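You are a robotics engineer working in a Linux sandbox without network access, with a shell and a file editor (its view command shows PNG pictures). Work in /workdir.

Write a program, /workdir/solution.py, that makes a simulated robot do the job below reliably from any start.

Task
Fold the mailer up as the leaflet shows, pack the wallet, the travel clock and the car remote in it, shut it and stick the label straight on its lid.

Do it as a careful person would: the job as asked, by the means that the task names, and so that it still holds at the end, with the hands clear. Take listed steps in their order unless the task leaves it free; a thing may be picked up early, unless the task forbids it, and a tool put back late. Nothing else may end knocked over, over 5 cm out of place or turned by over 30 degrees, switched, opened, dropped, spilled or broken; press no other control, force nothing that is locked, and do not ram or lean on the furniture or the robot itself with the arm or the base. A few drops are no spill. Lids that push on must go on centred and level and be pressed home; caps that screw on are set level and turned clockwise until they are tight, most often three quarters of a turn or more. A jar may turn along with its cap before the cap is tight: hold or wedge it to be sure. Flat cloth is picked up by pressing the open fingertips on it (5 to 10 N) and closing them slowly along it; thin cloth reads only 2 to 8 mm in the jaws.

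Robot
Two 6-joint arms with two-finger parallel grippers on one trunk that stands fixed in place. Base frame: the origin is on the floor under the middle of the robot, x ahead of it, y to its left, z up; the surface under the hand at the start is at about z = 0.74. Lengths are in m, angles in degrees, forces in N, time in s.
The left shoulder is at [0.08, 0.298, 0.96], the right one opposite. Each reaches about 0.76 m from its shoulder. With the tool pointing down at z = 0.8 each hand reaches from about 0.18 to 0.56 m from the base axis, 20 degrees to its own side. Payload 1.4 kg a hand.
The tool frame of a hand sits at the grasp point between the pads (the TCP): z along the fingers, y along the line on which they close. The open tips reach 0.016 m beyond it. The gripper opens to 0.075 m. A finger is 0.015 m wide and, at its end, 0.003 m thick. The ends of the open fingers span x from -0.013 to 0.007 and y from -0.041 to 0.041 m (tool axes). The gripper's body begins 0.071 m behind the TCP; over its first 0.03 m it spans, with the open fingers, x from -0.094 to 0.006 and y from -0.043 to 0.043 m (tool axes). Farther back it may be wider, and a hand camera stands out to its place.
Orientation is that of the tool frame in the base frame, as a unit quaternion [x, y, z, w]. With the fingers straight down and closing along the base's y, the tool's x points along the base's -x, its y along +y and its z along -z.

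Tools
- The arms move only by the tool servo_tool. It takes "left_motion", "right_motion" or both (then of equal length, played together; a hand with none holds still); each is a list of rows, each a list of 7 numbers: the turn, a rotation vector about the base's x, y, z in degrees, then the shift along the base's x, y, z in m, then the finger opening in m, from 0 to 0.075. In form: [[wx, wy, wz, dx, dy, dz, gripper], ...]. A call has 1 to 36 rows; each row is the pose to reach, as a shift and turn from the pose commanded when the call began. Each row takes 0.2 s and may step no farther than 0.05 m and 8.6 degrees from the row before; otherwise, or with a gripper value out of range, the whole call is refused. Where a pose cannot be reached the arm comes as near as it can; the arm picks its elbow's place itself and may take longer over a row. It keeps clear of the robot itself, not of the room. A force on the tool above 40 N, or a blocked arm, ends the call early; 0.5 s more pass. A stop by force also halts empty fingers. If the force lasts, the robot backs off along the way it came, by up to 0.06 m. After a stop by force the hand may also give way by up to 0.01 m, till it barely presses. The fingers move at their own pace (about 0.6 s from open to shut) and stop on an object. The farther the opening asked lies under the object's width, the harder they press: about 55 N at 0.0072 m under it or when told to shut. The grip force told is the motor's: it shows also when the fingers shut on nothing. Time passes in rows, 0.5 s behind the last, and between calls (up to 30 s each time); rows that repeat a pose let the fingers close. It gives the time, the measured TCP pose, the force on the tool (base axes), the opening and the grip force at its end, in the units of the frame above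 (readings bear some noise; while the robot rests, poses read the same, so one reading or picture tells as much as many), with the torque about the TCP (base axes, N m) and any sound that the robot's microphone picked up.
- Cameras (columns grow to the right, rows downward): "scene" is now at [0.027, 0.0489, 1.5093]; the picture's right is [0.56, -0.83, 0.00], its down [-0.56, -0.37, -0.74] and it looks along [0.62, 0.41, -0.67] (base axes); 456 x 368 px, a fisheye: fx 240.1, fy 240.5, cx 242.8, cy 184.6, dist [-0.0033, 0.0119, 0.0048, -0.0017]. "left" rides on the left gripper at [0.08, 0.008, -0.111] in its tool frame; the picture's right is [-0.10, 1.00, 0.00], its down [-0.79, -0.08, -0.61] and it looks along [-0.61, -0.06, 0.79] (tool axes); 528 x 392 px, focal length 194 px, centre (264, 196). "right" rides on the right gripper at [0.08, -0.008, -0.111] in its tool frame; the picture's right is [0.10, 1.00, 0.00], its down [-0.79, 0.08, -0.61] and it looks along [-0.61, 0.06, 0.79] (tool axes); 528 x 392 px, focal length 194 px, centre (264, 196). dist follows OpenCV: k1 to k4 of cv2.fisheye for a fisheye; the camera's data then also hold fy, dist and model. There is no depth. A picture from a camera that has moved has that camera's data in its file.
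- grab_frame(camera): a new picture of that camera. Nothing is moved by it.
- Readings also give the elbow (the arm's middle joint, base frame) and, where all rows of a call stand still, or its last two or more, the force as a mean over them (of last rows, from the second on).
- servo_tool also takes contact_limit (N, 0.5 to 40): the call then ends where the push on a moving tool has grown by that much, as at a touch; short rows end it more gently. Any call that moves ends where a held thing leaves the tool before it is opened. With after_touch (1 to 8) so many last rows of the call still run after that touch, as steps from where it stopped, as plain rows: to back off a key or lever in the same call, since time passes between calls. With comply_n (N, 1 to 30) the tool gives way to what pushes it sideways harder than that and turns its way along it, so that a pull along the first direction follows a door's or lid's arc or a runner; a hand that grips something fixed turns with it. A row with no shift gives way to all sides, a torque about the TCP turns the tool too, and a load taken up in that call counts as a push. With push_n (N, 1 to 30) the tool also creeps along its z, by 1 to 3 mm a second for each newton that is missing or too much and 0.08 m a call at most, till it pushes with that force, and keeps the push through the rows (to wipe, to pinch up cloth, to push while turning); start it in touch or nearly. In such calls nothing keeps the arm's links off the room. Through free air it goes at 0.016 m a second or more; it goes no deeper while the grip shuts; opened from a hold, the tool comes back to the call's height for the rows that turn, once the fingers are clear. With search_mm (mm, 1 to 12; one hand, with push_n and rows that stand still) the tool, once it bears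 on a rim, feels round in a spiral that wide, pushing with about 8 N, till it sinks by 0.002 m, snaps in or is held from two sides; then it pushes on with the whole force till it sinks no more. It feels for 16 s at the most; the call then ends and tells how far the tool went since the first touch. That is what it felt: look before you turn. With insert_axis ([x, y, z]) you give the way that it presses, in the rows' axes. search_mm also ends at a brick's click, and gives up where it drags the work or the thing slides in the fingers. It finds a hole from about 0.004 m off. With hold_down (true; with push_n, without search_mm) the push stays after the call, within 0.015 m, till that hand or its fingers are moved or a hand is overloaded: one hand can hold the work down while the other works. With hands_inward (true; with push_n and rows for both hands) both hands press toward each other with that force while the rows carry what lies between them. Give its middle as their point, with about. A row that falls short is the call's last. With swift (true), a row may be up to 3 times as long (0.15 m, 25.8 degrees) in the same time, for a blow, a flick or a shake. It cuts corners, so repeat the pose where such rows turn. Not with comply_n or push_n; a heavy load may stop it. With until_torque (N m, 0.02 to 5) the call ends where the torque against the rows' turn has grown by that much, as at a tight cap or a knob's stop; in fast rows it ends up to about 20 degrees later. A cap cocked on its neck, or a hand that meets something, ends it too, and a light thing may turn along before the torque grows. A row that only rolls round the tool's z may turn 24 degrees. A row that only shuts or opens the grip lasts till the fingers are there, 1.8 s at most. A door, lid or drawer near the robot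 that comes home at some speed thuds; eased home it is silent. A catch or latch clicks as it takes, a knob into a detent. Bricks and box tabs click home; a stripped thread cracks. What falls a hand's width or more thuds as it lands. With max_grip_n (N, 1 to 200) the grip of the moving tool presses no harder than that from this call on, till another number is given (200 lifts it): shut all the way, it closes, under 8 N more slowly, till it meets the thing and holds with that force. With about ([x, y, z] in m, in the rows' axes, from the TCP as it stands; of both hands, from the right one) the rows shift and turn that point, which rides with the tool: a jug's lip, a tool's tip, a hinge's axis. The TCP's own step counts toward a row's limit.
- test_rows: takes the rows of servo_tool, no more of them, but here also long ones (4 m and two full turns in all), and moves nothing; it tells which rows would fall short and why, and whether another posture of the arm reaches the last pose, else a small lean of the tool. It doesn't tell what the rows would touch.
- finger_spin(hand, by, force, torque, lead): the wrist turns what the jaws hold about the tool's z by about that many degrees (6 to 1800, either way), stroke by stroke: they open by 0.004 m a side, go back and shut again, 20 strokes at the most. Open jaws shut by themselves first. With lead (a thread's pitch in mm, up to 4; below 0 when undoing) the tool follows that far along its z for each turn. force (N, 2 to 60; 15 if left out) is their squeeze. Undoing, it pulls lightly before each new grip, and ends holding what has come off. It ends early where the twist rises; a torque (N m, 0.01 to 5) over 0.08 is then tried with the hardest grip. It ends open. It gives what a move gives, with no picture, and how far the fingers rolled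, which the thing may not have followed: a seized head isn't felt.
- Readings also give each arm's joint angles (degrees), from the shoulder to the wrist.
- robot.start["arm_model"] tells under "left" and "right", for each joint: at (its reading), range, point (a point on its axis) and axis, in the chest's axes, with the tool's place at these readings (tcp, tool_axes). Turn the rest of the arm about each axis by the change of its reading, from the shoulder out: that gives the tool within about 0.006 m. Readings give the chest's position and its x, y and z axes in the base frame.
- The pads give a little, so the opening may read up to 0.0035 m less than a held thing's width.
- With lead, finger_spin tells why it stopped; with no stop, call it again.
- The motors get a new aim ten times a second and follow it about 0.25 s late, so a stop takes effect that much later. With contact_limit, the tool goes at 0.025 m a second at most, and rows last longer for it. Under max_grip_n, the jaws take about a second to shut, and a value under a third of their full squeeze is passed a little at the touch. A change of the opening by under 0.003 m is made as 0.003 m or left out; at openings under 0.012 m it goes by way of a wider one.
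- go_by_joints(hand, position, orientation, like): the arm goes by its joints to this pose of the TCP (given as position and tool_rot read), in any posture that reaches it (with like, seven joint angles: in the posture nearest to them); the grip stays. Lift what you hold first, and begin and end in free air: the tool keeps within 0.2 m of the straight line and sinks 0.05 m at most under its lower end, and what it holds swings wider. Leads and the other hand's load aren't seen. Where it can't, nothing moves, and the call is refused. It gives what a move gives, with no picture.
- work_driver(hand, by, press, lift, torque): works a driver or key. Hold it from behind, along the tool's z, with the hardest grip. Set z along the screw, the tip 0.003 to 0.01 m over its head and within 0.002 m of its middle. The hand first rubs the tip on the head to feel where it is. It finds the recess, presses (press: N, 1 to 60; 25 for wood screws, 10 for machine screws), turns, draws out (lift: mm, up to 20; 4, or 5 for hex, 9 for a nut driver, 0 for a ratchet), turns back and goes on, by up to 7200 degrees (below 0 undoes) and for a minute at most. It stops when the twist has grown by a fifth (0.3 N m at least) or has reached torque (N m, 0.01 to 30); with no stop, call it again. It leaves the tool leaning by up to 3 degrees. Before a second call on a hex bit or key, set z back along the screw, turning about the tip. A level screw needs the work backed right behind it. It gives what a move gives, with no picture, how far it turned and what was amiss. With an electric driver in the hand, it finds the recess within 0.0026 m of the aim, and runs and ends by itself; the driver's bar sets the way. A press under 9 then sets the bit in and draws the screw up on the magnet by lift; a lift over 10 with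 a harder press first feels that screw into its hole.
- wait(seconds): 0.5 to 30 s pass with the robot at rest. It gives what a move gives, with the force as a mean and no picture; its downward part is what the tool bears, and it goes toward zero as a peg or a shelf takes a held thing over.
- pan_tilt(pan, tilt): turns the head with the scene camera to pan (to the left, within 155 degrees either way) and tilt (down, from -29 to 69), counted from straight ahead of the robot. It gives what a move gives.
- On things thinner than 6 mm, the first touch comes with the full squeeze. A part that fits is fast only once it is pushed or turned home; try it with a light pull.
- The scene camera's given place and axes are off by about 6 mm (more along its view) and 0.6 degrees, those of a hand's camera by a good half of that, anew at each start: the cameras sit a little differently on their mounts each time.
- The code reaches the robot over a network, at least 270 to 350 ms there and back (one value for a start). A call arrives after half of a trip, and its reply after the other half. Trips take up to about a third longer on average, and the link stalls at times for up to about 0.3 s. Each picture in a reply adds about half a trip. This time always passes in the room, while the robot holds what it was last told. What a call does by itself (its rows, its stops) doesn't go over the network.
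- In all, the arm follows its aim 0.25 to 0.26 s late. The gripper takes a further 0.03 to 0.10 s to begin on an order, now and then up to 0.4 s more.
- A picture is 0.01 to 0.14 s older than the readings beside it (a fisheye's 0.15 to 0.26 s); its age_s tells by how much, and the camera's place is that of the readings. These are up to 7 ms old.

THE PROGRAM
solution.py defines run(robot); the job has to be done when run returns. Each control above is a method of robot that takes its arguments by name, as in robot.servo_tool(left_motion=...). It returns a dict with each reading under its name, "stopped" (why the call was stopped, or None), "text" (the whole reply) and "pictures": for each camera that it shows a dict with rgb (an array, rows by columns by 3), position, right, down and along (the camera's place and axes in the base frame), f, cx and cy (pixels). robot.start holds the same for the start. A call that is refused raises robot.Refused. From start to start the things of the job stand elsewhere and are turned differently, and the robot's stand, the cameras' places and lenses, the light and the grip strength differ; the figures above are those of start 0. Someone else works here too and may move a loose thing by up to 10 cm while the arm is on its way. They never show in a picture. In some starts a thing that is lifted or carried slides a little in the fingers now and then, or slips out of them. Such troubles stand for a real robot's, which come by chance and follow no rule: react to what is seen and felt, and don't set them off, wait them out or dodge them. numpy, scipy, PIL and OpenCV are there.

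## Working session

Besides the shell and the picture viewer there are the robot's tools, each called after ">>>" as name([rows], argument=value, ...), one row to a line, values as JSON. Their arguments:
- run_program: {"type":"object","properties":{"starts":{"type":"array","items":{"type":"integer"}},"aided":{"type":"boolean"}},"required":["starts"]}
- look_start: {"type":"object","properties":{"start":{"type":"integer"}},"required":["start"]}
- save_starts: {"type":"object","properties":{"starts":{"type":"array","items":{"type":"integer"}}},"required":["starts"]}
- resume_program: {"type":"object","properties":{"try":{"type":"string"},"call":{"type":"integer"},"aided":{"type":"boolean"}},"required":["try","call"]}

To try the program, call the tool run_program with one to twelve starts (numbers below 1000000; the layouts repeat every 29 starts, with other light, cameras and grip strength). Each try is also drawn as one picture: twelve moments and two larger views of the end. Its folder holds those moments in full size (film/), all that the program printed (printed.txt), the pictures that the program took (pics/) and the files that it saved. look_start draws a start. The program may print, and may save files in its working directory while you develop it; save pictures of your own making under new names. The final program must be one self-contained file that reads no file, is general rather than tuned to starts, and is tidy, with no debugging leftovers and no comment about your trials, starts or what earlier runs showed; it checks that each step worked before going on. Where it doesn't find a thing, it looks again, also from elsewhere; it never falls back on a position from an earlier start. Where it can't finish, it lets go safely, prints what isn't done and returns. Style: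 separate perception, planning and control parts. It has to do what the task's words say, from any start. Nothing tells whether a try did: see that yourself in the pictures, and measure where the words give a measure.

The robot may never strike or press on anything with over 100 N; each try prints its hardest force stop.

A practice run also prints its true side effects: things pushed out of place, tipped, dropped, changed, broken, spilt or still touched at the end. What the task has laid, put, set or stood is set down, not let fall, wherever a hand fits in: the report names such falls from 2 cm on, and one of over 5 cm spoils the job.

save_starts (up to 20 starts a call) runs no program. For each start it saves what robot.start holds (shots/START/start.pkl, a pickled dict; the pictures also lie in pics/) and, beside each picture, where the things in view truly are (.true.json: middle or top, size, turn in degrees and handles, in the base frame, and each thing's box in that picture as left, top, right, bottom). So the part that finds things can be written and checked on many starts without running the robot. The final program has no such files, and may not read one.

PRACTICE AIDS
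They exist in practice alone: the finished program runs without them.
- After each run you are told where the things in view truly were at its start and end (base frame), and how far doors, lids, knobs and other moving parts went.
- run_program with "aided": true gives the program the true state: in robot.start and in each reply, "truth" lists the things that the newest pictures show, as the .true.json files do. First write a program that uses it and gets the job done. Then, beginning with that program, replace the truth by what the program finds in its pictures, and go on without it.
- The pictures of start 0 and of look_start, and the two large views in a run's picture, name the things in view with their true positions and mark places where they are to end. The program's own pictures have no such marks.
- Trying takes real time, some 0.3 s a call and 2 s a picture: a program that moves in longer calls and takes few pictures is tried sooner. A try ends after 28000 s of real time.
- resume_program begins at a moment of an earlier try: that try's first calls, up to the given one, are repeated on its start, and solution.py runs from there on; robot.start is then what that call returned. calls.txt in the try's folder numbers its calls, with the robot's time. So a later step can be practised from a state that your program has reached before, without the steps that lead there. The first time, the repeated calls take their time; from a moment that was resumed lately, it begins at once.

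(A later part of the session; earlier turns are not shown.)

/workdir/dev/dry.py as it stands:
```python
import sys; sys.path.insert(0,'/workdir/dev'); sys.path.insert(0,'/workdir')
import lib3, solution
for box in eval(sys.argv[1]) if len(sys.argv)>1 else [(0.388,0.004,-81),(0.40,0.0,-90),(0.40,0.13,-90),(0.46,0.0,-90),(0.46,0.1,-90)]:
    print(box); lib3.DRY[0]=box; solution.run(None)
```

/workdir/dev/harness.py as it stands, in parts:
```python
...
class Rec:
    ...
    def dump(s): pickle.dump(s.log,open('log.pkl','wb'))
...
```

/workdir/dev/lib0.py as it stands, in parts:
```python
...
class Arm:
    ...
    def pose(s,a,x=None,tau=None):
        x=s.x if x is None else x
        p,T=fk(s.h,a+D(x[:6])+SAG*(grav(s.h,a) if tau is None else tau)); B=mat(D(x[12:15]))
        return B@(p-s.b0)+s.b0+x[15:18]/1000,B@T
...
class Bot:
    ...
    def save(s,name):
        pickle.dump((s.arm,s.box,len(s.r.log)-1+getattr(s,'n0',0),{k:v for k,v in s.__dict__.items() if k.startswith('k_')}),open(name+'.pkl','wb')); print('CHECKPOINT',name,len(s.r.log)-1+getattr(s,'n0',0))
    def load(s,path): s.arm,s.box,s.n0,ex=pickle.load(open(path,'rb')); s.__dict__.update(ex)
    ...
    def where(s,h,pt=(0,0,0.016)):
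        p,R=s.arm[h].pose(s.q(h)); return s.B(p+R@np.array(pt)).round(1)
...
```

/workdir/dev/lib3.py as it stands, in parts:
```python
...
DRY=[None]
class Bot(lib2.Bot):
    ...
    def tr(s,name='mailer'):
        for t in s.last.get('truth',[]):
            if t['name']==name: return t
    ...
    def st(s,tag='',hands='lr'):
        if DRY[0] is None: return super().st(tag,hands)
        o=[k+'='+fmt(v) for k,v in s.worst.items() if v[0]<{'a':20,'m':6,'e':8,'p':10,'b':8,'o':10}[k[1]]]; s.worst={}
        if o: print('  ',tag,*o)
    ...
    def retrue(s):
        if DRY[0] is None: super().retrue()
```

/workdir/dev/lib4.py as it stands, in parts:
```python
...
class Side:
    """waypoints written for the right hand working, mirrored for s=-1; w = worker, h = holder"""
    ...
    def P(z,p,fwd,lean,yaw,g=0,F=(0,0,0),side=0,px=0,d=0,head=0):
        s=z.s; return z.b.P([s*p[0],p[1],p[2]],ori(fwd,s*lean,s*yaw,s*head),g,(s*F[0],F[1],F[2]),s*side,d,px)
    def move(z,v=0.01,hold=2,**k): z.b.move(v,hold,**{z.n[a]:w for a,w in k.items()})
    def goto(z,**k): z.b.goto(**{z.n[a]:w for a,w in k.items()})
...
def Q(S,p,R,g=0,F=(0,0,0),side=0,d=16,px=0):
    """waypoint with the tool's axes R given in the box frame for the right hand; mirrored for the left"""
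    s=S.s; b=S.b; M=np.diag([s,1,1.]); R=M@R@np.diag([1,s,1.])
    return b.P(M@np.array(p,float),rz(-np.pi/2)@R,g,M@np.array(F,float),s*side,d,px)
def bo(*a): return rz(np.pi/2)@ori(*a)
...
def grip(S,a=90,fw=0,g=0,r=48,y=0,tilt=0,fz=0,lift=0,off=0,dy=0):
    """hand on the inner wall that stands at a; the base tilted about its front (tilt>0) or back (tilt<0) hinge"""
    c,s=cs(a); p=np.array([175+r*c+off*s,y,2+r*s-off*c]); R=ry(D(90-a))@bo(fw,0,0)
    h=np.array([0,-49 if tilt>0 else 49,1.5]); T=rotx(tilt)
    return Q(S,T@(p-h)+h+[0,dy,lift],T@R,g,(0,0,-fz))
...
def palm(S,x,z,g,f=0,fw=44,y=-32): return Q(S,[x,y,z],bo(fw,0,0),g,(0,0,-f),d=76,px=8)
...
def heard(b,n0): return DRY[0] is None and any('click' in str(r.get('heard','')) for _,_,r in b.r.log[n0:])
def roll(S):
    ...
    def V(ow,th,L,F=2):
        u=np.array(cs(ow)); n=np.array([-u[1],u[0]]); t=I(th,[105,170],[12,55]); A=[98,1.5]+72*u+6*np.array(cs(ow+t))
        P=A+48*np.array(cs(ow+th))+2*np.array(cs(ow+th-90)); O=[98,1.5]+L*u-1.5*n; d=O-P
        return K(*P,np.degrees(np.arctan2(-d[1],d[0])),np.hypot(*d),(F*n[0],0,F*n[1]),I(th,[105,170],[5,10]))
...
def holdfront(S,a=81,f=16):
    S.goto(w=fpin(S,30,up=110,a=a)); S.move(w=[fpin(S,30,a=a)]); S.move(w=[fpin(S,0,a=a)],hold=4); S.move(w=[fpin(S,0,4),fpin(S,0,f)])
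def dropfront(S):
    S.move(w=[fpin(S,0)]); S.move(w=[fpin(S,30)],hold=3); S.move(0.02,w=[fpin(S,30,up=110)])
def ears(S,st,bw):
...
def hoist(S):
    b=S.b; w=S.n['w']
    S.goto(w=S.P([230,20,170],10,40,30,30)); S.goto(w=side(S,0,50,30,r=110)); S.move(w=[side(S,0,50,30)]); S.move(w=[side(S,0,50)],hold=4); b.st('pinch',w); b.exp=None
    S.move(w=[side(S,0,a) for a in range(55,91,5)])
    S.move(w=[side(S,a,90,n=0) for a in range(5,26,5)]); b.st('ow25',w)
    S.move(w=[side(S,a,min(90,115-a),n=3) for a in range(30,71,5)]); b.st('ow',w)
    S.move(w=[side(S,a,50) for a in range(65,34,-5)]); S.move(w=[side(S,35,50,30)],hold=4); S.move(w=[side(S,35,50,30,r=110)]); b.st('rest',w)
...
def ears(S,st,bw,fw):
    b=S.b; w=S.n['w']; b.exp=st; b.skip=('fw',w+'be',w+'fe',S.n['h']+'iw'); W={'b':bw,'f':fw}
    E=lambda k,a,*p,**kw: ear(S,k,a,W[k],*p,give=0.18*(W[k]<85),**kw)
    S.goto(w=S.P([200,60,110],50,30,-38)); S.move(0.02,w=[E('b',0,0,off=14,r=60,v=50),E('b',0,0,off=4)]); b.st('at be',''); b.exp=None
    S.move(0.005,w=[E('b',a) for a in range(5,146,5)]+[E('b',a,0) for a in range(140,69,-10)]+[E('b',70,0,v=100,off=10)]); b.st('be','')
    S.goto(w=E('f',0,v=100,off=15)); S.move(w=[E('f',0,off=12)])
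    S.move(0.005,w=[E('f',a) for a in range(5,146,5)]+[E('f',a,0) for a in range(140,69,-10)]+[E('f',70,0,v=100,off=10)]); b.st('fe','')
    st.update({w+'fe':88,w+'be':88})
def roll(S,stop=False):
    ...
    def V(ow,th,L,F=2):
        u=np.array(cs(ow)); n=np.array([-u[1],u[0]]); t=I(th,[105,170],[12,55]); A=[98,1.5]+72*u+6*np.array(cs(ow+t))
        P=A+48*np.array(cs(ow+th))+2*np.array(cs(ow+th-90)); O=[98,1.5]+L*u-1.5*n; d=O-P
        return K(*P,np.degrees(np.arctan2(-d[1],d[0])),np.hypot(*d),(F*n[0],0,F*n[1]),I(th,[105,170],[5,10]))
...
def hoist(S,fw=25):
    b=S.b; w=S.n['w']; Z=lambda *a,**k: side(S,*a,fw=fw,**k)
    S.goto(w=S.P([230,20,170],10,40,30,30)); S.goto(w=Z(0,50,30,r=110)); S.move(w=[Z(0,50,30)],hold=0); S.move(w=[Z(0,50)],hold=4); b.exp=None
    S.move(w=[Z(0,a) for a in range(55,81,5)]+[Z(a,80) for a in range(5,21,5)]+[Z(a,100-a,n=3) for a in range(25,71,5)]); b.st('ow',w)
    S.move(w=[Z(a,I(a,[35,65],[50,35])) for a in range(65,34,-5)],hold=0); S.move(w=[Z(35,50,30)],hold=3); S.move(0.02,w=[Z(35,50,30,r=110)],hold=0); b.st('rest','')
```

>>> resume_program(try="050_start11", call=104, aided=true)

```text
start 11: the program ran to its end; ended at 398 s after 40 calls; force stops 0; side effects: post box front is still touched; post box right side is still touched; post box right roll is still touched; picture: runs/068_start11/film.png
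truly, at the start (base frame, m): mailer middle [0.388, 0.004, 0.741], turned -81.0 degrees; wallet middle [0.401, 0.49, 0.748], turned 153.0 degrees; mailer inside top [0.392, 0.005, 0.743], turned -81.0 degrees; travel clock middle [0.325, 0.33, 0.748], turned 50.0 degrees; car remote middle [0.535, -0.195, 0.748], turned 34.0 degrees; label middle [0.376, -0.354, 0.815], turned -106.0 degrees; mailer left inner wall middle [0.355, 0.213, 0.741], turned to -0.0 degrees (shut 90.0, open 0.0); mailer left wall top middle [0.361, 0.175, 0.741], turned to -0.0 degrees (shut 90.0, open 0.0); mailer left outer wall middle [0.367, 0.137, 0.741], turned to -0.0 degrees (shut 90.0, open 0.0); label feeder middle [0.422, -0.367, 0.777], turned -106.0 degrees; mailer left back ear middle [0.451, 0.133, 0.741], turned to 0.0 degrees (shut 90.0, open 0.0); mailer left front ear middle [0.288, 0.107, 0.741], turned to -0.0 degrees (shut 90.0, open 0.0); mailer left lid wing middle [0.534, 0.142, 0.741], turned to 0.0 degrees (shut 90.0, open 0.0); mailer back wall middle [0.471, 0.018, 0.741], turned to -0.0 degrees (shut 90.0, open 0.0); mailer front wall middle [0.305, -0.009, 0.741], turned to 0.0 degrees (shut 90.0, open 0.0); mailer lid middle [0.553, 0.031, 0.741], turned to -0.0 degrees (shut 90.0, open 0.0)
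truly, at the end (base frame, m): mailer middle [0.411, 0.036, 0.741], turned -88.0 degrees; mailer inside top [0.415, 0.036, 0.743], turned -88.0 degrees; travel clock middle [0.325, 0.33, 0.748], turned 50.0 degrees; car remote middle [0.535, -0.195, 0.748], turned 34.0 degrees; mailer right inner wall middle [0.414, -0.056, 0.78], turned to 108.0 degrees (shut 90.0, open 0.0); mailer right outer wall middle [0.414, -0.063, 0.777], turned to 89.8 degrees (shut 90.0, open 0.0); mailer right front ear middle [0.387, -0.06, 0.776], turned to 89.5 degrees (shut 90.0, open 0.0); mailer right back ear middle [0.462, -0.058, 0.782], turned to 89.4 degrees (shut 90.0, open 0.0); mailer right wall top middle [0.414, -0.06, 0.814], turned to 70.5 degrees (shut 90.0, open 0.0); mailer front wall middle [0.362, 0.034, 0.777], turned to 89.7 degrees (shut 90.0, open 0.0); mailer left front ear middle [0.358, 0.15, 0.775], turned to -1.2 degrees (shut 90.0, open 0.0); mailer back wall middle [0.478, 0.038, 0.772], turned to 59.4 degrees (shut 90.0, open 0.0); mailer left outer wall middle [0.407, 0.169, 0.742], turned to 0.6 degrees (shut 90.0, open 0.0); mailer right lid wing middle [0.523, -0.074, 0.843], turned to 1.3 degrees (shut 90.0, open 0.0); mailer left back ear middle [0.474, 0.154, 0.77], turned to -1.3 degrees (shut 90.0, open 0.0); mailer left wall top middle [0.406, 0.208, 0.743], turned to 4.0 degrees (shut 90.0, open 0.0)
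truly, parts that move: mailer left inner wall turns from 90 (shut) to 0 (open) degrees: -0 at the start, -0 to 71 on the way, 46.8 at the end; mailer left wall top turns from 90 (shut) to 0 (open) degrees: -0 at the start, -0 to 4.1 on the way, 4 at the end; mailer left outer wall turns from 90 (shut) to 0 (open) degrees: -0 at the start, -0 to 0.7 on the way, 0.6 at the end; mailer left back ear turns from 90 (shut) to 0 (open) degrees: 0 at the start, -1.3 to 0 on the way, -1.3 at the end; mailer left front ear turns from 90 (shut) to 0 (open) degrees: -0 at the start, -1.3 to -0 on the way, -1.2 at the end; mailer left lid wing turns from 90 (shut) to 0 (open) degrees: 0 at the start, 0 to 0 on the way, 0 at the end; mailer back wall turns from 90 (shut) to 0 (open) degrees: -0 at the start, -0 to 78.9 on the way, 59.4 at the end; mailer front wall turns from 90 (shut) to 0 (open) degrees: 0 at the start, 0 to 90.3 on the way, 89.7 at the end
anchor bw=78 fw=90 liw=47 lwt=4 [0 1 2] 0 0
peak bw=54 fw=90 rbe=145 [0 0 1] 0 0
be bw=59 fw=90 rbe=78 riw=49 [0 0 1] 0 0
peak bw=59 fw=90 rbe=78 rfe=157 riw=49 [0 0 2] 0 0
fe bw=59 fw=90 rbe=78 rfe=83 riw=49 [0 0 2] 0 0
ow r [123  -2 117] [ 4 -1  1] bw=59 fw=90 rbe=78 rfe=87 riw=40 row=61 [0 0 1] 0 0
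rest bw=59 fw=90 lwt=4 rbe=78 riw=50 [0 0 2] 0 0
CHECKPOINT raisedR 127
near bw=59 fw=90 rbe=78 rfe=83 riw=50 row=28 [0 0 2] 0 0
over bw=59 fw=90 rbe=78 rfe=86 riw=96 row=48 rwt=9 [0 0 1] 0 0
caught bw=59 fw=90 rbe=78 rfe=86 riw=94 row=49 rwt=7 [0 0 1] 0 0
up bw=59 fw=90 rbe=90 rfe=90 riw=87 row=90 rwt=7 [0 0 1] 0 0
165 bw=59 fw=90 rbe=90 rfe=90 riw=136 row=90 rwt=22 [0 0 1] 0 0
STOP stopped in row 4 (right hand): the held thing left the tool;
16 bw=59 fw=90 rbe=90 rfe=90 riw=128 row=90 rwt=40 [0 1 1] 1 0
CHECKPOINT V 135
STOP stopped in row 8 (right hand): the held thing left the tool;
p20 r [ 93 -36  69] [-1 -2 21] bw=59 fw=90 rbe=89 rfe=90 riw=112 row=90 rwt=65 [0 2 1] 1 0
shut r [ 94 -36  69] [ 1 -4 22] bw=59 fw=90 rbe=90 rfe=90 riw=112 row=90 rwt=68 [0 2 1] 1 0
open r [ 91 -36  68] [ 0 -3 22] bw=59 fw=90 rbe=89 rfe=89 riw=99 row=89 rwt=74 [0 2 1] 1 0
p30 r [ 94 -40  62] [ 0 -3 27] bw=59 fw=90 rbe=89 rfe=90 riw=100 row=90 rwt=73 [0 2 1] 1 0
shut r [ 94 -37  68] [ 3 -4 23] bw=59 fw=90 rbe=90 rfe=90 riw=112 row=90 rwt=68 [-1  2  1] 1 0
open r [ 92 -36  68] [ 1 -2 23] bw=59 fw=90 rbe=90 rfe=90 riw=109 row=90 rwt=70 [-1  2  1] 1 0
p30 r [ 94 -40  62] [ 0 -3 28] bw=59 fw=90 rbe=89 rfe=90 riw=108 row=90 rwt=70 [-1  2  1] 1 0
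CHECKPOINT pressed 144
```

```bash
cd /workdir; cat >> dev/lib4.py <<'E'
def tab(b,k):
    A=b.ang() if DRY[0] is None else {}
    if all(k+n in A for n in('ow','wt','iw')):
        a=np.cumsum([A[k+n] for n in('ow','wt','iw')]); P=np.array([98,1.5])+sum(l*np.array(cs(t)) for l,t in zip((72,6,73),a)); h={'r':'right','l':'left'}[k]
        print('    tab',P.round(2),'w',b.last[h+'_width'],b.last[h+'_gripper_force'],'z',b.where(h,b.arm[h].pt)[2])
E
cat > solution.py <<'E'
import sys; sys.path.insert(0,'/workdir/dev')
from lib4 import *
def run(robot):
    b=Bot(robot); b.load('/workdir/runs/068_start11/V.pkl'); R,L=Side(b,1),Side(b,-1); S=R; w='r'
    try:
        S.move(0.004,w=[palm(S,95,76,16,3),palm(S,95,75,16,20)],hold=1); b.st('p20',w); tab(b,w)
        for g in (10.5,10,9.5,9,8.5):
            S.move(w=[palm(S,95,75,g,20)],hold=4); b.st('g%.1f'%g,''); tab(b,w)
            if heard(b,0): break
            S.move(w=[palm(S,95,75,14,20)],hold=2); tab(b,w)
        S.move(w=[palm(S,95,75,14,27)],hold=2); b.st('p27',''); tab(b,w); b.save('p')
    finally: b.r.dump()
E
```

```text
(no output)
```

>>> resume_program(try="068_start11", call=135, aided=true)

```text
start 11: the program ran to its end; ended at 397 s after 12 calls; force stops 0; side effects: post box front is still touched; post box right side is still touched; post box right roll is still touched; picture: runs/069_start11/film.png
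truly, at the start (base frame, m): mailer middle [0.388, 0.004, 0.741], turned -81.0 degrees; wallet middle [0.401, 0.49, 0.748], turned 153.0 degrees; mailer inside top [0.392, 0.005, 0.743], turned -81.0 degrees; travel clock middle [0.325, 0.33, 0.748], turned 50.0 degrees; car remote middle [0.535, -0.195, 0.748], turned 34.0 degrees; label middle [0.376, -0.354, 0.815], turned -106.0 degrees; mailer left inner wall middle [0.355, 0.213, 0.741], turned to -0.0 degrees (shut 90.0, open 0.0); mailer left wall top middle [0.361, 0.175, 0.741], turned to -0.0 degrees (shut 90.0, open 0.0); mailer left outer wall middle [0.367, 0.137, 0.741], turned to -0.0 degrees (shut 90.0, open 0.0); label feeder middle [0.422, -0.367, 0.777], turned -106.0 degrees; mailer left back ear middle [0.451, 0.133, 0.741], turned to 0.0 degrees (shut 90.0, open 0.0); mailer left front ear middle [0.288, 0.107, 0.741], turned to -0.0 degrees (shut 90.0, open 0.0); mailer left lid wing middle [0.534, 0.142, 0.741], turned to 0.0 degrees (shut 90.0, open 0.0); mailer back wall middle [0.471, 0.018, 0.741], turned to -0.0 degrees (shut 90.0, open 0.0); mailer front wall middle [0.305, -0.009, 0.741], turned to 0.0 degrees (shut 90.0, open 0.0); mailer lid middle [0.553, 0.031, 0.741], turned to -0.0 degrees (shut 90.0, open 0.0)
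truly, at the end (base frame, m): mailer middle [0.41, 0.035, 0.741], turned -88.0 degrees; mailer inside top [0.414, 0.035, 0.743], turned -88.0 degrees; travel clock middle [0.325, 0.33, 0.748], turned 50.0 degrees; car remote middle [0.535, -0.195, 0.748], turned 34.0 degrees; mailer right inner wall middle [0.413, -0.056, 0.78], turned to 107.8 degrees (shut 90.0, open 0.0); mailer right outer wall middle [0.413, -0.063, 0.777], turned to 89.8 degrees (shut 90.0, open 0.0); mailer right back ear middle [0.461, -0.059, 0.782], turned to 89.4 degrees (shut 90.0, open 0.0); mailer right front ear middle [0.386, -0.061, 0.776], turned to 89.5 degrees (shut 90.0, open 0.0); mailer right wall top middle [0.413, -0.06, 0.814], turned to 70.5 degrees (shut 90.0, open 0.0); mailer front wall middle [0.361, 0.034, 0.777], turned to 89.8 degrees (shut 90.0, open 0.0); mailer left front ear middle [0.357, 0.15, 0.775], turned to -1.2 degrees (shut 90.0, open 0.0); mailer back wall middle [0.477, 0.037, 0.772], turned to 59.4 degrees (shut 90.0, open 0.0); mailer left outer wall middle [0.406, 0.169, 0.742], turned to 0.6 degrees (shut 90.0, open 0.0); mailer right lid wing middle [0.522, -0.074, 0.843], turned to 1.3 degrees (shut 90.0, open 0.0); mailer left back ear middle [0.473, 0.154, 0.77], turned to -1.3 degrees (shut 90.0, open 0.0); mailer left wall top middle [0.405, 0.208, 0.743], turned to 4.0 degrees (shut 90.0, open 0.0)
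truly, parts that move: mailer left inner wall turns from 90 (shut) to 0 (open) degrees: -0 at the start, -0 to 71 on the way, 46.8 at the end; mailer left wall top turns from 90 (shut) to 0 (open) degrees: -0 at the start, -0 to 4.1 on the way, 4 at the end; mailer left outer wall turns from 90 (shut) to 0 (open) degrees: -0 at the start, -0 to 0.7 on the way, 0.6 at the end; mailer left back ear turns from 90 (shut) to 0 (open) degrees: 0 at the start, -1.3 to 0 on the way, -1.3 at the end; mailer left front ear turns from 90 (shut) to 0 (open) degrees: -0 at the start, -1.3 to -0 on the way, -1.2 at the end; mailer left lid wing turns from 90 (shut) to 0 (open) degrees: 0 at the start, 0 to 0 on the way, 0 at the end; mailer back wall turns from 90 (shut) to 0 (open) degrees: -0 at the start, -0 to 78.9 on the way, 59.4 at the end; mailer front wall turns from 90 (shut) to 0 (open) degrees: 0 at the start, 0 to 90.3 on the way, 89.8 at the end
p20 r [ 92 -36  70] [-1 -3 22] bw=59 fw=90 rbe=90 rfe=90 riw=118 row=90 rwt=55 [0 1 1] 1 0
    tab [84.67  4.38] w 0.0147 0.2 z 69.9
g10.5 bw=59 fw=90 rbe=90 rfe=90 riw=115 row=90 rwt=64 [0 1 1] 1 0
    tab [91.82  3.09] w 0.0096 0.1 z 69.3
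    tab [86.88  2.79] w 0.0136 0.1 z 68.7
g10.0 bw=59 fw=90 rbe=90 rfe=90 riw=109 row=90 rwt=69 [0 1 1] 1 0
    tab [89.84  2.65] w 0.0106 8.1 z 68.7
    tab [89.94  2.6 ] w 0.0134 0.0 z 68.8
g9.5 bw=59 fw=90 rbe=90 rfe=90 riw=109 row=90 rwt=69 [0 1 1] 1 0
    tab [89.97  2.65] w 0.0106 8.6 z 68.7
    tab [90.07  2.6 ] w 0.0144 0.0 z 68.8
g9.0 bw=59 fw=90 rbe=90 rfe=90 riw=109 row=90 rwt=69 [0 1 1] 1 0
    tab [90.23  2.64] w 0.0104 9.3 z 68.7
    tab [90.19  2.59] w 0.0144 0.0 z 68.5
g8.5 bw=59 fw=90 rbe=90 rfe=90 riw=109 row=90 rwt=69 [0 1 1] 1 0
    tab [90.22  2.63] w 0.0104 9.1 z 68.7
    tab [90.19  2.59] w 0.0142 0.0 z 68.7
p27 bw=59 fw=90 rbe=89 rfe=90 riw=108 row=90 rwt=70 [0 1 1] 1 0
    tab [90.18  2.56] w 0.0144 0.0 z 62.9
CHECKPOINT p 147
```

```bash
cd /workdir; cat >> dev/lib4.py <<'E'
def palm(S,x,z,g,f=0,lam=0,fx=0,fw=44,y=-32): return Q(S,[x,y,z],ry(D(-lam))@bo(fw,0,0),g,(-fx,0,-f),d=76,px=8)
E
cat > solution.py <<'E'
import sys; sys.path.insert(0,'/workdir/dev')
from lib4 import *
def run(robot):
    b=Bot(robot); b.load('/workdir/runs/068_start11/V.pkl'); R,L=Side(b,1),Side(b,-1); S=R; w='r'
    try:
        S.move(w=[palm(S,95,88,11)],hold=3); tab(b,w)
        S.move(0.004,w=[palm(S,95,77,11,0),palm(S,95,76,11,12,4,3)],hold=1); b.st('p12',w); tab(b,w)
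        for lam,f in ((4,12),(6,14),(8,16),(10,18),(10,24)):
            S.move(w=[palm(S,95,76,16,f,lam,3)],hold=3); b.st('lam%d'%lam,w); tab(b,w)
            if heard(b,0): break
        b.save('p')
    finally: b.r.dump()
E
python3 dev/dry.py "[(0.41,0.035,-89)]"
```

```text
(0.41, 0.035, -89)
   lam6 aa=15:motor/j5
   lam8 aa=7:rail/j5
   lam10 aa=4:motor/j5
   lam10 aa=2:f+/j5
```

>>> resume_program(try="068_start11", call=135, aided=true)

```text
start 11: the program ran to its end; ended at 391 s after 8 calls; force stops 0; side effects: post box front is still touched; post box right side is still touched; post box right inner is still touched; post box right roll is still touched; picture: runs/070_start11/film.png
truly, at the start (base frame, m): mailer middle [0.388, 0.004, 0.741], turned -81.0 degrees; wallet middle [0.401, 0.49, 0.748], turned 153.0 degrees; mailer inside top [0.392, 0.005, 0.743], turned -81.0 degrees; travel clock middle [0.325, 0.33, 0.748], turned 50.0 degrees; car remote middle [0.535, -0.195, 0.748], turned 34.0 degrees; label middle [0.376, -0.354, 0.815], turned -106.0 degrees; mailer left inner wall middle [0.355, 0.213, 0.741], turned to -0.0 degrees (shut 90.0, open 0.0); mailer left wall top middle [0.361, 0.175, 0.741], turned to -0.0 degrees (shut 90.0, open 0.0); mailer left outer wall middle [0.367, 0.137, 0.741], turned to -0.0 degrees (shut 90.0, open 0.0); label feeder middle [0.422, -0.367, 0.777], turned -106.0 degrees; mailer left back ear middle [0.451, 0.133, 0.741], turned to 0.0 degrees (shut 90.0, open 0.0); mailer left front ear middle [0.288, 0.107, 0.741], turned to -0.0 degrees (shut 90.0, open 0.0); mailer left lid wing middle [0.534, 0.142, 0.741], turned to 0.0 degrees (shut 90.0, open 0.0); mailer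 back wall middle [0.471, 0.018, 0.741], turned to -0.0 degrees (shut 90.0, open 0.0); mailer front wall middle [0.305, -0.009, 0.741], turned to 0.0 degrees (shut 90.0, open 0.0); mailer lid middle [0.553, 0.031, 0.741], turned to -0.0 degrees (shut 90.0, open 0.0)
truly, at the end (base frame, m): mailer middle [0.411, 0.035, 0.741], turned -88.0 degrees; mailer inside top [0.415, 0.036, 0.743], turned -88.0 degrees; travel clock middle [0.325, 0.33, 0.748], turned 50.0 degrees; car remote middle [0.535, -0.195, 0.748], turned 34.0 degrees; mailer right outer wall middle [0.414, -0.063, 0.777], turned to 90.4 degrees (shut 90.0, open 0.0); mailer right inner wall middle [0.414, -0.053, 0.78], turned to 105.9 degrees (shut 90.0, open 0.0); mailer right back ear middle [0.462, -0.058, 0.782], turned to 90.2 degrees (shut 90.0, open 0.0); mailer right front ear middle [0.387, -0.059, 0.776], turned to 92.5 degrees (shut 90.0, open 0.0); mailer right wall top middle [0.414, -0.059, 0.814], turned to 69.4 degrees (shut 90.0, open 0.0); mailer front wall middle [0.362, 0.034, 0.777], turned to 89.8 degrees (shut 90.0, open 0.0); mailer left front ear middle [0.358, 0.15, 0.775], turned to -1.2 degrees (shut 90.0, open 0.0); mailer back wall middle [0.478, 0.038, 0.772], turned to 59.4 degrees (shut 90.0, open 0.0); mailer left outer wall middle [0.407, 0.169, 0.742], turned to 0.6 degrees (shut 90.0, open 0.0); mailer right lid wing middle [0.523, -0.074, 0.843], turned to 1.3 degrees (shut 90.0, open 0.0); mailer left back ear middle [0.474, 0.154, 0.77], turned to -1.3 degrees (shut 90.0, open 0.0); mailer lid middle [0.52, 0.039, 0.844], turned to 0.3 degrees (shut 90.0, open 0.0)
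truly, parts that move: mailer left inner wall turns from 90 (shut) to 0 (open) degrees: -0 at the start, -0 to -0 on the way, -0 at the end; mailer left wall top turns from 90 (shut) to 0 (open) degrees: -0 at the start, -0 to -0 on the way, -0 at the end; mailer left outer wall turns from 90 (shut) to 0 (open) degrees: -0 at the start, -0 to 0.6 on the way, 0.6 at the end; mailer left back ear turns from 90 (shut) to 0 (open) degrees: 0 at the start, -1.3 to 0 on the way, -1.3 at the end; mailer left front ear turns from 90 (shut) to 0 (open) degrees: -0 at the start, -1.2 to -0 on the way, -1.2 at the end; mailer left lid wing turns from 90 (shut) to 0 (open) degrees: 0 at the start, 0 to 0 on the way, 0 at the end; mailer back wall turns from 90 (shut) to 0 (open) degrees: -0 at the start, -0 to 59.4 on the way, 59.4 at the end; mailer front wall turns from 90 (shut) to 0 (open) degrees: 0 at the start, 0 to 90.1 on the way, 89.8 at the end
    tab [84.34  5.12] w 0.0122 9.6 z 91.1
STOP stopped in row 9 (right hand): the held thing left the tool;
p12 r [ 89 -34  71] [2 2 8] bw=59 fw=90 rbe=90 rfe=90 riw=118 row=90 rwt=61 [0 2 2] 1 0
    tab [91.48  3.41] w 0.0107 1.0 z 71.4
lam4 r [ 87 -35  71] [ 2  1 10] bw=59 fw=90 rbe=90 rfe=90 riw=113 row=90 rwt=61 [0 2 2] 1 0
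    tab [84.49  3.83] w 0.0158 1.4 z 71.4
lam6 r [ 86 -35  70] [ 1  1 11] bw=59 fw=90 rbe=90 rfe=90 riw=106 row=90 rwt=69 [0 2 1] 1 0
    tab [85.66  2.93] w 0.0158 0.9 z 70.3
lam8 r [ 86 -35  69] [ 3 -1 15] bw=59 fw=90 rbe=90 rfe=90 riw=105 row=90 rwt=70 [0 2 1] 1 0
    tab [85.87  2.78] w 0.0168 6.8 z 69.4
lam10 r [ 85 -35  69] [ 5 -2 17] bw=59 fw=90 rbe=90 rfe=93 riw=106 row=90 rwt=69 [0 2 1] 1 0
    tab [86.14  2.8 ] w 0.0174 9.9 z 69.3
lam10 r [ 85 -36  68] [ 3 -2 24] bw=59 fw=90 rbe=90 rfe=93 riw=106 row=90 rwt=69 [0 2 1] 1 0
    tab [86.39  2.78] w 0.0173 8.9 z 67.8
CHECKPOINT p 143
```

```bash
cd /workdir; cat > solution.py <<'E'
import sys; sys.path.insert(0,'/workdir/dev')
from lib4 import *
def run(robot):
    b=Bot(robot); b.load('/workdir/runs/058_start11/rolled.pkl'); R,L=Side(b,1),Side(b,-1); S=L; w='l'
    try:
        b.retrue(); st=dict(fw=88,bw=88,liw=50,row=90,rwt=90,riw=90,rfe=90,rbe=90); b.exp=st; b.skip=('liw','fw')
        b.goto(r=R.P([100,-60,170],10,28,60,30)); holdfront(R,88); b.st('anchor','')
        b.move(l=[grip(L,72,g=0),grip(L,72,g=30),grip(L,55,g=30),grip(L,55,g=30,r=130)],hold=0); b.retrue()
        ears(L,st,88,90); b.retrue(); b.exp=st; hoist(L,35); b.save('raisedL'); roll(L,True); tab(b,w); b.save('V')
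        S.move(w=[palm(S,95,88,0)],hold=4); b.st('shut',w); tab(b,w)
        if not heard(b,0):
            S.move(0.004,w=[palm(S,95,77,0,0),palm(S,95,76,0,25)],hold=2); b.st('p25',w); tab(b,w)
            S.move(w=[palm(S,95,76,13,25)],hold=3); b.st('open',w); tab(b,w)
        b.save('p')
    finally: b.r.dump()
E
python3 dev/dry.py "[(0.41,0.035,-89)]"
```

```text
(0.41, 0.035, -89)
   anchor rb=0:f+/fw
   peak lb=2:f+/liw rb=0:f+/fw
   ow lb=0:f+/liw rb=0:f+/fw
```

>>> resume_program(try="058_start11", call=189, aided=true)

```text
start 11: the program crashed; ended at 618 s after 34 calls; force stops 1, the hardest at 41 N; side effects: post box front is still touched; post box left side is still touched; post box left inner is still touched; picture: runs/071_start11/film.png
truly, at the start (base frame, m): mailer middle [0.388, 0.004, 0.741], turned -81.0 degrees; wallet middle [0.401, 0.49, 0.748], turned 153.0 degrees; mailer inside top [0.392, 0.005, 0.743], turned -81.0 degrees; travel clock middle [0.325, 0.33, 0.748], turned 50.0 degrees; car remote middle [0.535, -0.195, 0.748], turned 34.0 degrees; label middle [0.376, -0.354, 0.815], turned -106.0 degrees; mailer left inner wall middle [0.355, 0.213, 0.741], turned to -0.0 degrees (shut 90.0, open 0.0); mailer left wall top middle [0.361, 0.175, 0.741], turned to -0.0 degrees (shut 90.0, open 0.0); mailer left outer wall middle [0.367, 0.137, 0.741], turned to -0.0 degrees (shut 90.0, open 0.0); label feeder middle [0.422, -0.367, 0.777], turned -106.0 degrees; mailer left back ear middle [0.451, 0.133, 0.741], turned to 0.0 degrees (shut 90.0, open 0.0); mailer left front ear middle [0.288, 0.107, 0.741], turned to -0.0 degrees (shut 90.0, open 0.0); mailer left lid wing middle [0.534, 0.142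, 0.741], turned to 0.0 degrees (shut 90.0, open 0.0); mailer back wall middle [0.471, 0.018, 0.741], turned to -0.0 degrees (shut 90.0, open 0.0); mailer front wall middle [0.305, -0.009, 0.741], turned to 0.0 degrees (shut 90.0, open 0.0); mailer lid middle [0.553, 0.031, 0.741], turned to -0.0 degrees (shut 90.0, open 0.0)
truly, at the end (base frame, m): mailer middle [0.417, 0.03, 0.742], turned -90.0 degrees; mailer inside top [0.421, 0.03, 0.744], turned -90.0 degrees; travel clock middle [0.325, 0.33, 0.748], turned 50.0 degrees; mailer left inner wall middle [0.417, 0.122, 0.782], turned to 120.7 degrees (shut 90.0, open 0.0); mailer left outer wall middle [0.417, 0.128, 0.778], turned to 90.4 degrees (shut 90.0, open 0.0); mailer left wall top middle [0.417, 0.125, 0.815], turned to 58.9 degrees (shut 90.0, open 0.0); mailer left back ear middle [0.445, 0.125, 0.777], turned to 89.9 degrees (shut 90.0, open 0.0); mailer left front ear middle [0.39, 0.125, 0.776], turned to 89.9 degrees (shut 90.0, open 0.0); mailer front wall middle [0.368, 0.03, 0.777], turned to 89.9 degrees (shut 90.0, open 0.0); mailer right inner wall middle [0.417, -0.061, 0.778], turned to 88.0 degrees (shut 90.0, open 0.0); mailer right outer wall middle [0.417, -0.068, 0.778], turned to 89.6 degrees (shut 90.0, open 0.0); mailer right wall top middle [0.417, -0.065, 0.813], turned to 91.4 degrees (shut 90.0, open 0.0); mailer left lid wing middle [0.468, 0.143, 0.86], turned to -0.4 degrees (shut 90.0, open 0.0); mailer right back ear middle [0.445, -0.065, 0.776], turned to 89.4 degrees (shut 90.0, open 0.0); mailer back wall middle [0.466, 0.03, 0.778], turned to 89.6 degrees (shut 90.0, open 0.0); mailer lid middle [0.468, 0.03, 0.861], turned to -1.4 degrees (shut 90.0, open 0.0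)
truly, parts that move: mailer left inner wall turns from 90 (shut) to 0 (open) degrees: -0 at the start, -0 to 132.8 on the way, 120.7 at the end; mailer left wall top turns from 90 (shut) to 0 (open) degrees: -0 at the start, -0 to 58.9 on the way, 58.9 at the end; mailer left outer wall turns from 90 (shut) to 0 (open) degrees: -0 at the start, -1.5 to 90.4 on the way, 90.4 at the end; mailer left back ear turns from 90 (shut) to 0 (open) degrees: 0 at the start, -1.3 to 159.7 on the way, 89.9 at the end; mailer left front ear turns from 90 (shut) to 0 (open) degrees: -0 at the start, -1.2 to 153.4 on the way, 89.9 at the end; mailer left lid wing turns from 90 (shut) to 0 (open) degrees: 0 at the start, -0.4 to 0 on the way, -0.4 at the end; mailer back wall turns from 90 (shut) to 0 (open) degrees: -0 at the start, -0 to 89.6 on the way, 89.6 at the end; mailer front wall turns from 90 (shut) to 0 (open) degrees: 0 at the start, 0 to 89.9 on the way, 89.9 at the end
90 fw=90 liw=47 low=27 lwt=4 rbe=89 rfe=89 riw=88 row=90 rwt=91 [1 0 2] 0 0
over bw=89 fw=90 lbe=85 lfe=85 liw=98 low=45 lwt=12 rfe=89 riw=88 row=90 rwt=91 [1 0 1] 0 0
caught bw=89 fw=90 lbe=85 lfe=85 liw=94 low=45 lwt=10 rfe=89 riw=88 row=90 rwt=91 [1 0 1] 0 0
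up bw=89 fw=90 lbe=90 lfe=90 liw=88 low=90 lwt=10 rfe=89 riw=88 row=90 [1 0 1] 0 0
STOP stopped in row 15 (left hand): the held thing left the tool;
165 bw=89 fw=90 lbe=90 lfe=90 liw=132 low=90 lwt=30 rfe=89 riw=88 row=90 rwt=91 [0 1 1] 0 0
STOP stopped in row 4 (left hand): the held thing left the tool; 
16 bw=89 fw=90 lbe=90 lfe=90 liw=127 low=90 lwt=42 rfe=89 riw=88 row=90 rwt=91 [0 2 1] 0 0
    tab [80.13  6.14] w 0.0155 3.6 z 87.8
CHECKPOINT V 221
shut l [-95 -39  87] [ 0 -2  2] bw=89 fw=90 lbe=90 lfe=90 liw=123 low=90 lwt=56 rfe=89 riw=88 row=90 rwt=91 [0 2 1] -1 0
    tab [92.22  3.78] w 0.0082 53.0 z 86.7
Traceback (most recent call last):
  File "solution.py", line 12, in run
    S.move(0.004,w=[palm(S,95,77,0,0),palm(S,95,76,0,25)],hold=2); b.st('p25',w); tab(b,w)
    ~~~~~~^^^^^^^^^^^^^^^^^^^^^^^^^^^^^^^^^^^^^^^^^^^^^^^^^^^^^^^
  File "/workdir/dev/lib4.py", line 9, in move
    def move(z,v=0.01,hold=2,**k): z.b.move(v,hold,**{z.n[a]:w for a,w in k.items()})
                                   ~~~~~~~~^^^^^^^^^^^^^^^^^^^^^^^^^^^^^^^^^^^^^^^^^^
  File "/workdir/dev/lib2.py", line 25, in move
    s.play({{'l':'left','r':'right'}[h]:s.lpath({'l':'left','r':'right'}[h],w,v) for h,w in k.items()},hold)
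    ~~~~~~^^^^^^^^^^^^^^^^^^^^^^^^^^^^^^^^^^^^^^^^^^^^^^^^^^^^^^^^^^^^^^^^^^^^^^^^^^^^^^^^^^^^^^^^^^^^^^^^^^
  File "/workdir/dev/lib3.py", line 23, in play
    if DRY[0] is None: return super().play(paths,hold,**kw)
                              ~~~~~~~~~~~~^^^^^^^^^^^^^^^^^
  File "/workdir/dev/lib1.py", line 15, in play
    return super().play(out,hold,**kw)
           ~~~~~~~~~~~~^^^^^^^^^^^^^^^
  File "/workdir/dev/lib0.py", line 61, in play
    if 'held thing' not in s.last['stopped']: raise RuntimeError(s.last['stopped'])
                                              ^^^^^^^^^^^^^^^^^^^^^^^^^^^^^^^^^^^^^
RuntimeError: stopped in row 14 (left hand): the force on the tool passed its limit at 41 N (the readings are from after the stop); the commanded pose is now the measured one
```

```bash
cd /workdir; cat >> dev/lib4.py <<'E'
def clamp(S,g,lam=0,f=0,z=34,fw=36,y=0,x=95): return Q(S,[x,y,z],ry(D(-lam))@bo(fw,0,0),g,(0,0,-f),d=12)
E
cat > solution.py <<'E'
import sys; sys.path.insert(0,'/workdir/dev')
from lib4 import *
def run(robot):
    b=Bot(robot); b.load('/workdir/runs/071_start11/V.pkl'); R,L=Side(b,1),Side(b,-1); S=L; w='l'
    try:
        S.move(w=[clamp(S,16)],hold=0); S.move(w=[clamp(S,0)],hold=4); b.st('shut',''); tab(b,w)
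        dropfront(R); b.goto(r=R.P([200,-60,200],10,28,45))
        S.move(w=[clamp(S,0,0,14)]); b.st('down',w); tab(b,w)
        for lam in (8,14,20,26):
            S.move(w=[clamp(S,0,lam,14)],hold=2); tab(b,w)
            if not DRY[0]: print('   lam',lam,np.degrees(rv(b.arm['left'].pose(b.q('left'))[1]@clamp(S,0)[1].T)).round(1),b.last['left_ft_torque'],b.tr()['tilt'],b.ang().get('lwt'))
            if heard(b,0): break
        b.st('end',w); b.save('p')
    finally: b.r.dump()
E
python3 dev/dry.py "[(0.41,0.035,-89)]"
```

```text
(0.41, 0.035, -89)
```

>>> resume_program(try="071_start11", call=221, aided=true)

```text
start 11: the program ran to its end; ended at 633 s after 11 calls; force stops 0; side effects: post box left side is still touched; post box left inner is still touched; picture: runs/072_start11/film.png
truly, at the start (base frame, m): mailer middle [0.388, 0.004, 0.741], turned -81.0 degrees; wallet middle [0.401, 0.49, 0.748], turned 153.0 degrees; mailer inside top [0.392, 0.005, 0.743], turned -81.0 degrees; travel clock middle [0.325, 0.33, 0.748], turned 50.0 degrees; car remote middle [0.535, -0.195, 0.748], turned 34.0 degrees; label middle [0.376, -0.354, 0.815], turned -106.0 degrees; mailer left inner wall middle [0.355, 0.213, 0.741], turned to -0.0 degrees (shut 90.0, open 0.0); mailer left wall top middle [0.361, 0.175, 0.741], turned to -0.0 degrees (shut 90.0, open 0.0); mailer left outer wall middle [0.367, 0.137, 0.741], turned to -0.0 degrees (shut 90.0, open 0.0); label feeder middle [0.422, -0.367, 0.777], turned -106.0 degrees; mailer left back ear middle [0.451, 0.133, 0.741], turned to 0.0 degrees (shut 90.0, open 0.0); mailer left front ear middle [0.288, 0.107, 0.741], turned to -0.0 degrees (shut 90.0, open 0.0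); mailer left lid wing middle [0.534, 0.142, 0.741], turned to 0.0 degrees (shut 90.0, open 0.0); mailer back wall middle [0.471, 0.018, 0.741], turned to -0.0 degrees (shut 90.0, open 0.0); mailer front wall middle [0.305, -0.009, 0.741], turned to 0.0 degrees (shut 90.0, open 0.0); mailer lid middle [0.553, 0.031, 0.741], turned to -0.0 degrees (shut 90.0, open 0.0)
truly, at the end (base frame, m): mailer middle [0.43, -0.023, 0.741], turned -88.0 degrees; wallet middle [0.401, 0.49, 0.748], turned 153.0 degrees; mailer inside top [0.434, -0.023, 0.743], turned -88.0 degrees; travel clock middle [0.325, 0.33, 0.748], turned 50.0 degrees; car remote middle [0.535, -0.195, 0.748], turned 34.0 degrees; label middle [0.376, -0.354, 0.815], turned -106.0 degrees; mailer left inner wall middle [0.428, 0.069, 0.781], turned to 116.3 degrees (shut 90.0, open 0.0); mailer left outer wall middle [0.427, 0.075, 0.777], turned to 90.4 degrees (shut 90.0, open 0.0); mailer left back ear middle [0.455, 0.073, 0.776], turned to 89.9 degrees (shut 90.0, open 0.0); mailer left wall top middle [0.428, 0.071, 0.814], turned to 63.5 degrees (shut 90.0, open 0.0); mailer left front ear middle [0.4, 0.071, 0.775], turned to 89.9 degrees (shut 90.0, open 0.0); mailer left lid wing middle [0.478, 0.091, 0.859], turned to -0.4 degrees (shut 90.0, open 0.0); mailer back wall middle [0.48, -0.022, 0.777], turned to 89.6 degrees (shut 90.0, open 0.0); mailer front wall middle [0.381, -0.025, 0.777], turned to 89.9 degrees (shut 90.0, open 0.0); mailer lid middle [0.481, -0.022, 0.86], turned to -1.3 degrees (shut 90.0, open 0.0); mailer right lid wing middle [0.485, -0.135, 0.859], turned to -0.4 degrees (shut 90.0, open 0.0)
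truly, parts that move: mailer left inner wall turns from 90 (shut) to 0 (open) degrees: -0 at the start, -0 to 132.8 on the way, 116.3 at the end; mailer left wall top turns from 90 (shut) to 0 (open) degrees: -0 at the start, -0 to 63.5 on the way, 63.5 at the end; mailer left outer wall turns from 90 (shut) to 0 (open) degrees: -0 at the start, -1.5 to 90.4 on the way, 90.4 at the end; mailer left back ear turns from 90 (shut) to 0 (open) degrees: 0 at the start, -1.3 to 159.7 on the way, 89.9 at the end; mailer left front ear turns from 90 (shut) to 0 (open) degrees: -0 at the start, -1.2 to 153.4 on the way, 89.9 at the end; mailer left lid wing turns from 90 (shut) to 0 (open) degrees: 0 at the start, -0.4 to 0 on the way, -0.4 at the end; mailer back wall turns from 90 (shut) to 0 (open) degrees: -0 at the start, -0 to 89.6 on the way, 89.6 at the end; mailer front wall turns from 90 (shut) to 0 (open) degrees: 0 at the start, 0 to 89.9 on the way, 89.9 at the end
shut bw=89 fw=90 lbe=90 lfe=90 liw=123 low=90 lwt=56 rfe=89 riw=88 row=90 rwt=91 [0 2 1] 0 0
    tab [92.34  3.77] w 0.0082 54.1 z 43.8
down l [-94   8  42] [-1 -1 19] bw=90 fw=90 lbe=90 lfe=90 liw=121 low=90 lwt=58 [0 2 2] 0 0
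    tab [92.24  3.62] w 0.0082 54.3 z 42.1
    tab [92.39  3.43] w 0.0086 55.9 z 41.7
   lam 8 [ 2.9 -1.7  0.6] [-1.09, 0.24, -0.24] 0 60.3
    tab [92.36  3.37] w 0.0091 55.7 z 41.3
   lam 14 [ 4.2 -1.7  1.2] [-1.69, 0.4, -0.25] 0 61.0
    tab [92.45  3.31] w 0.0096 55.8 z 41.5
   lam 20 [ 5.2 -1.8  1.7] [-2.16, 0.46, -0.28] 0 61.7
    tab [92.36  3.14] w 0.0106 56.0 z 41.3
   lam 26 [ 6.7 -1.8  2. ] [-2.51, 0.59, -0.39] 0 63.5
end l [-42  20  41] [-6 -1 19] bw=90 fw=90 lbe=90 lfe=90 liw=116 low=90 lwt=64 [53 17  1] 1 0
CHECKPOINT p 232
```

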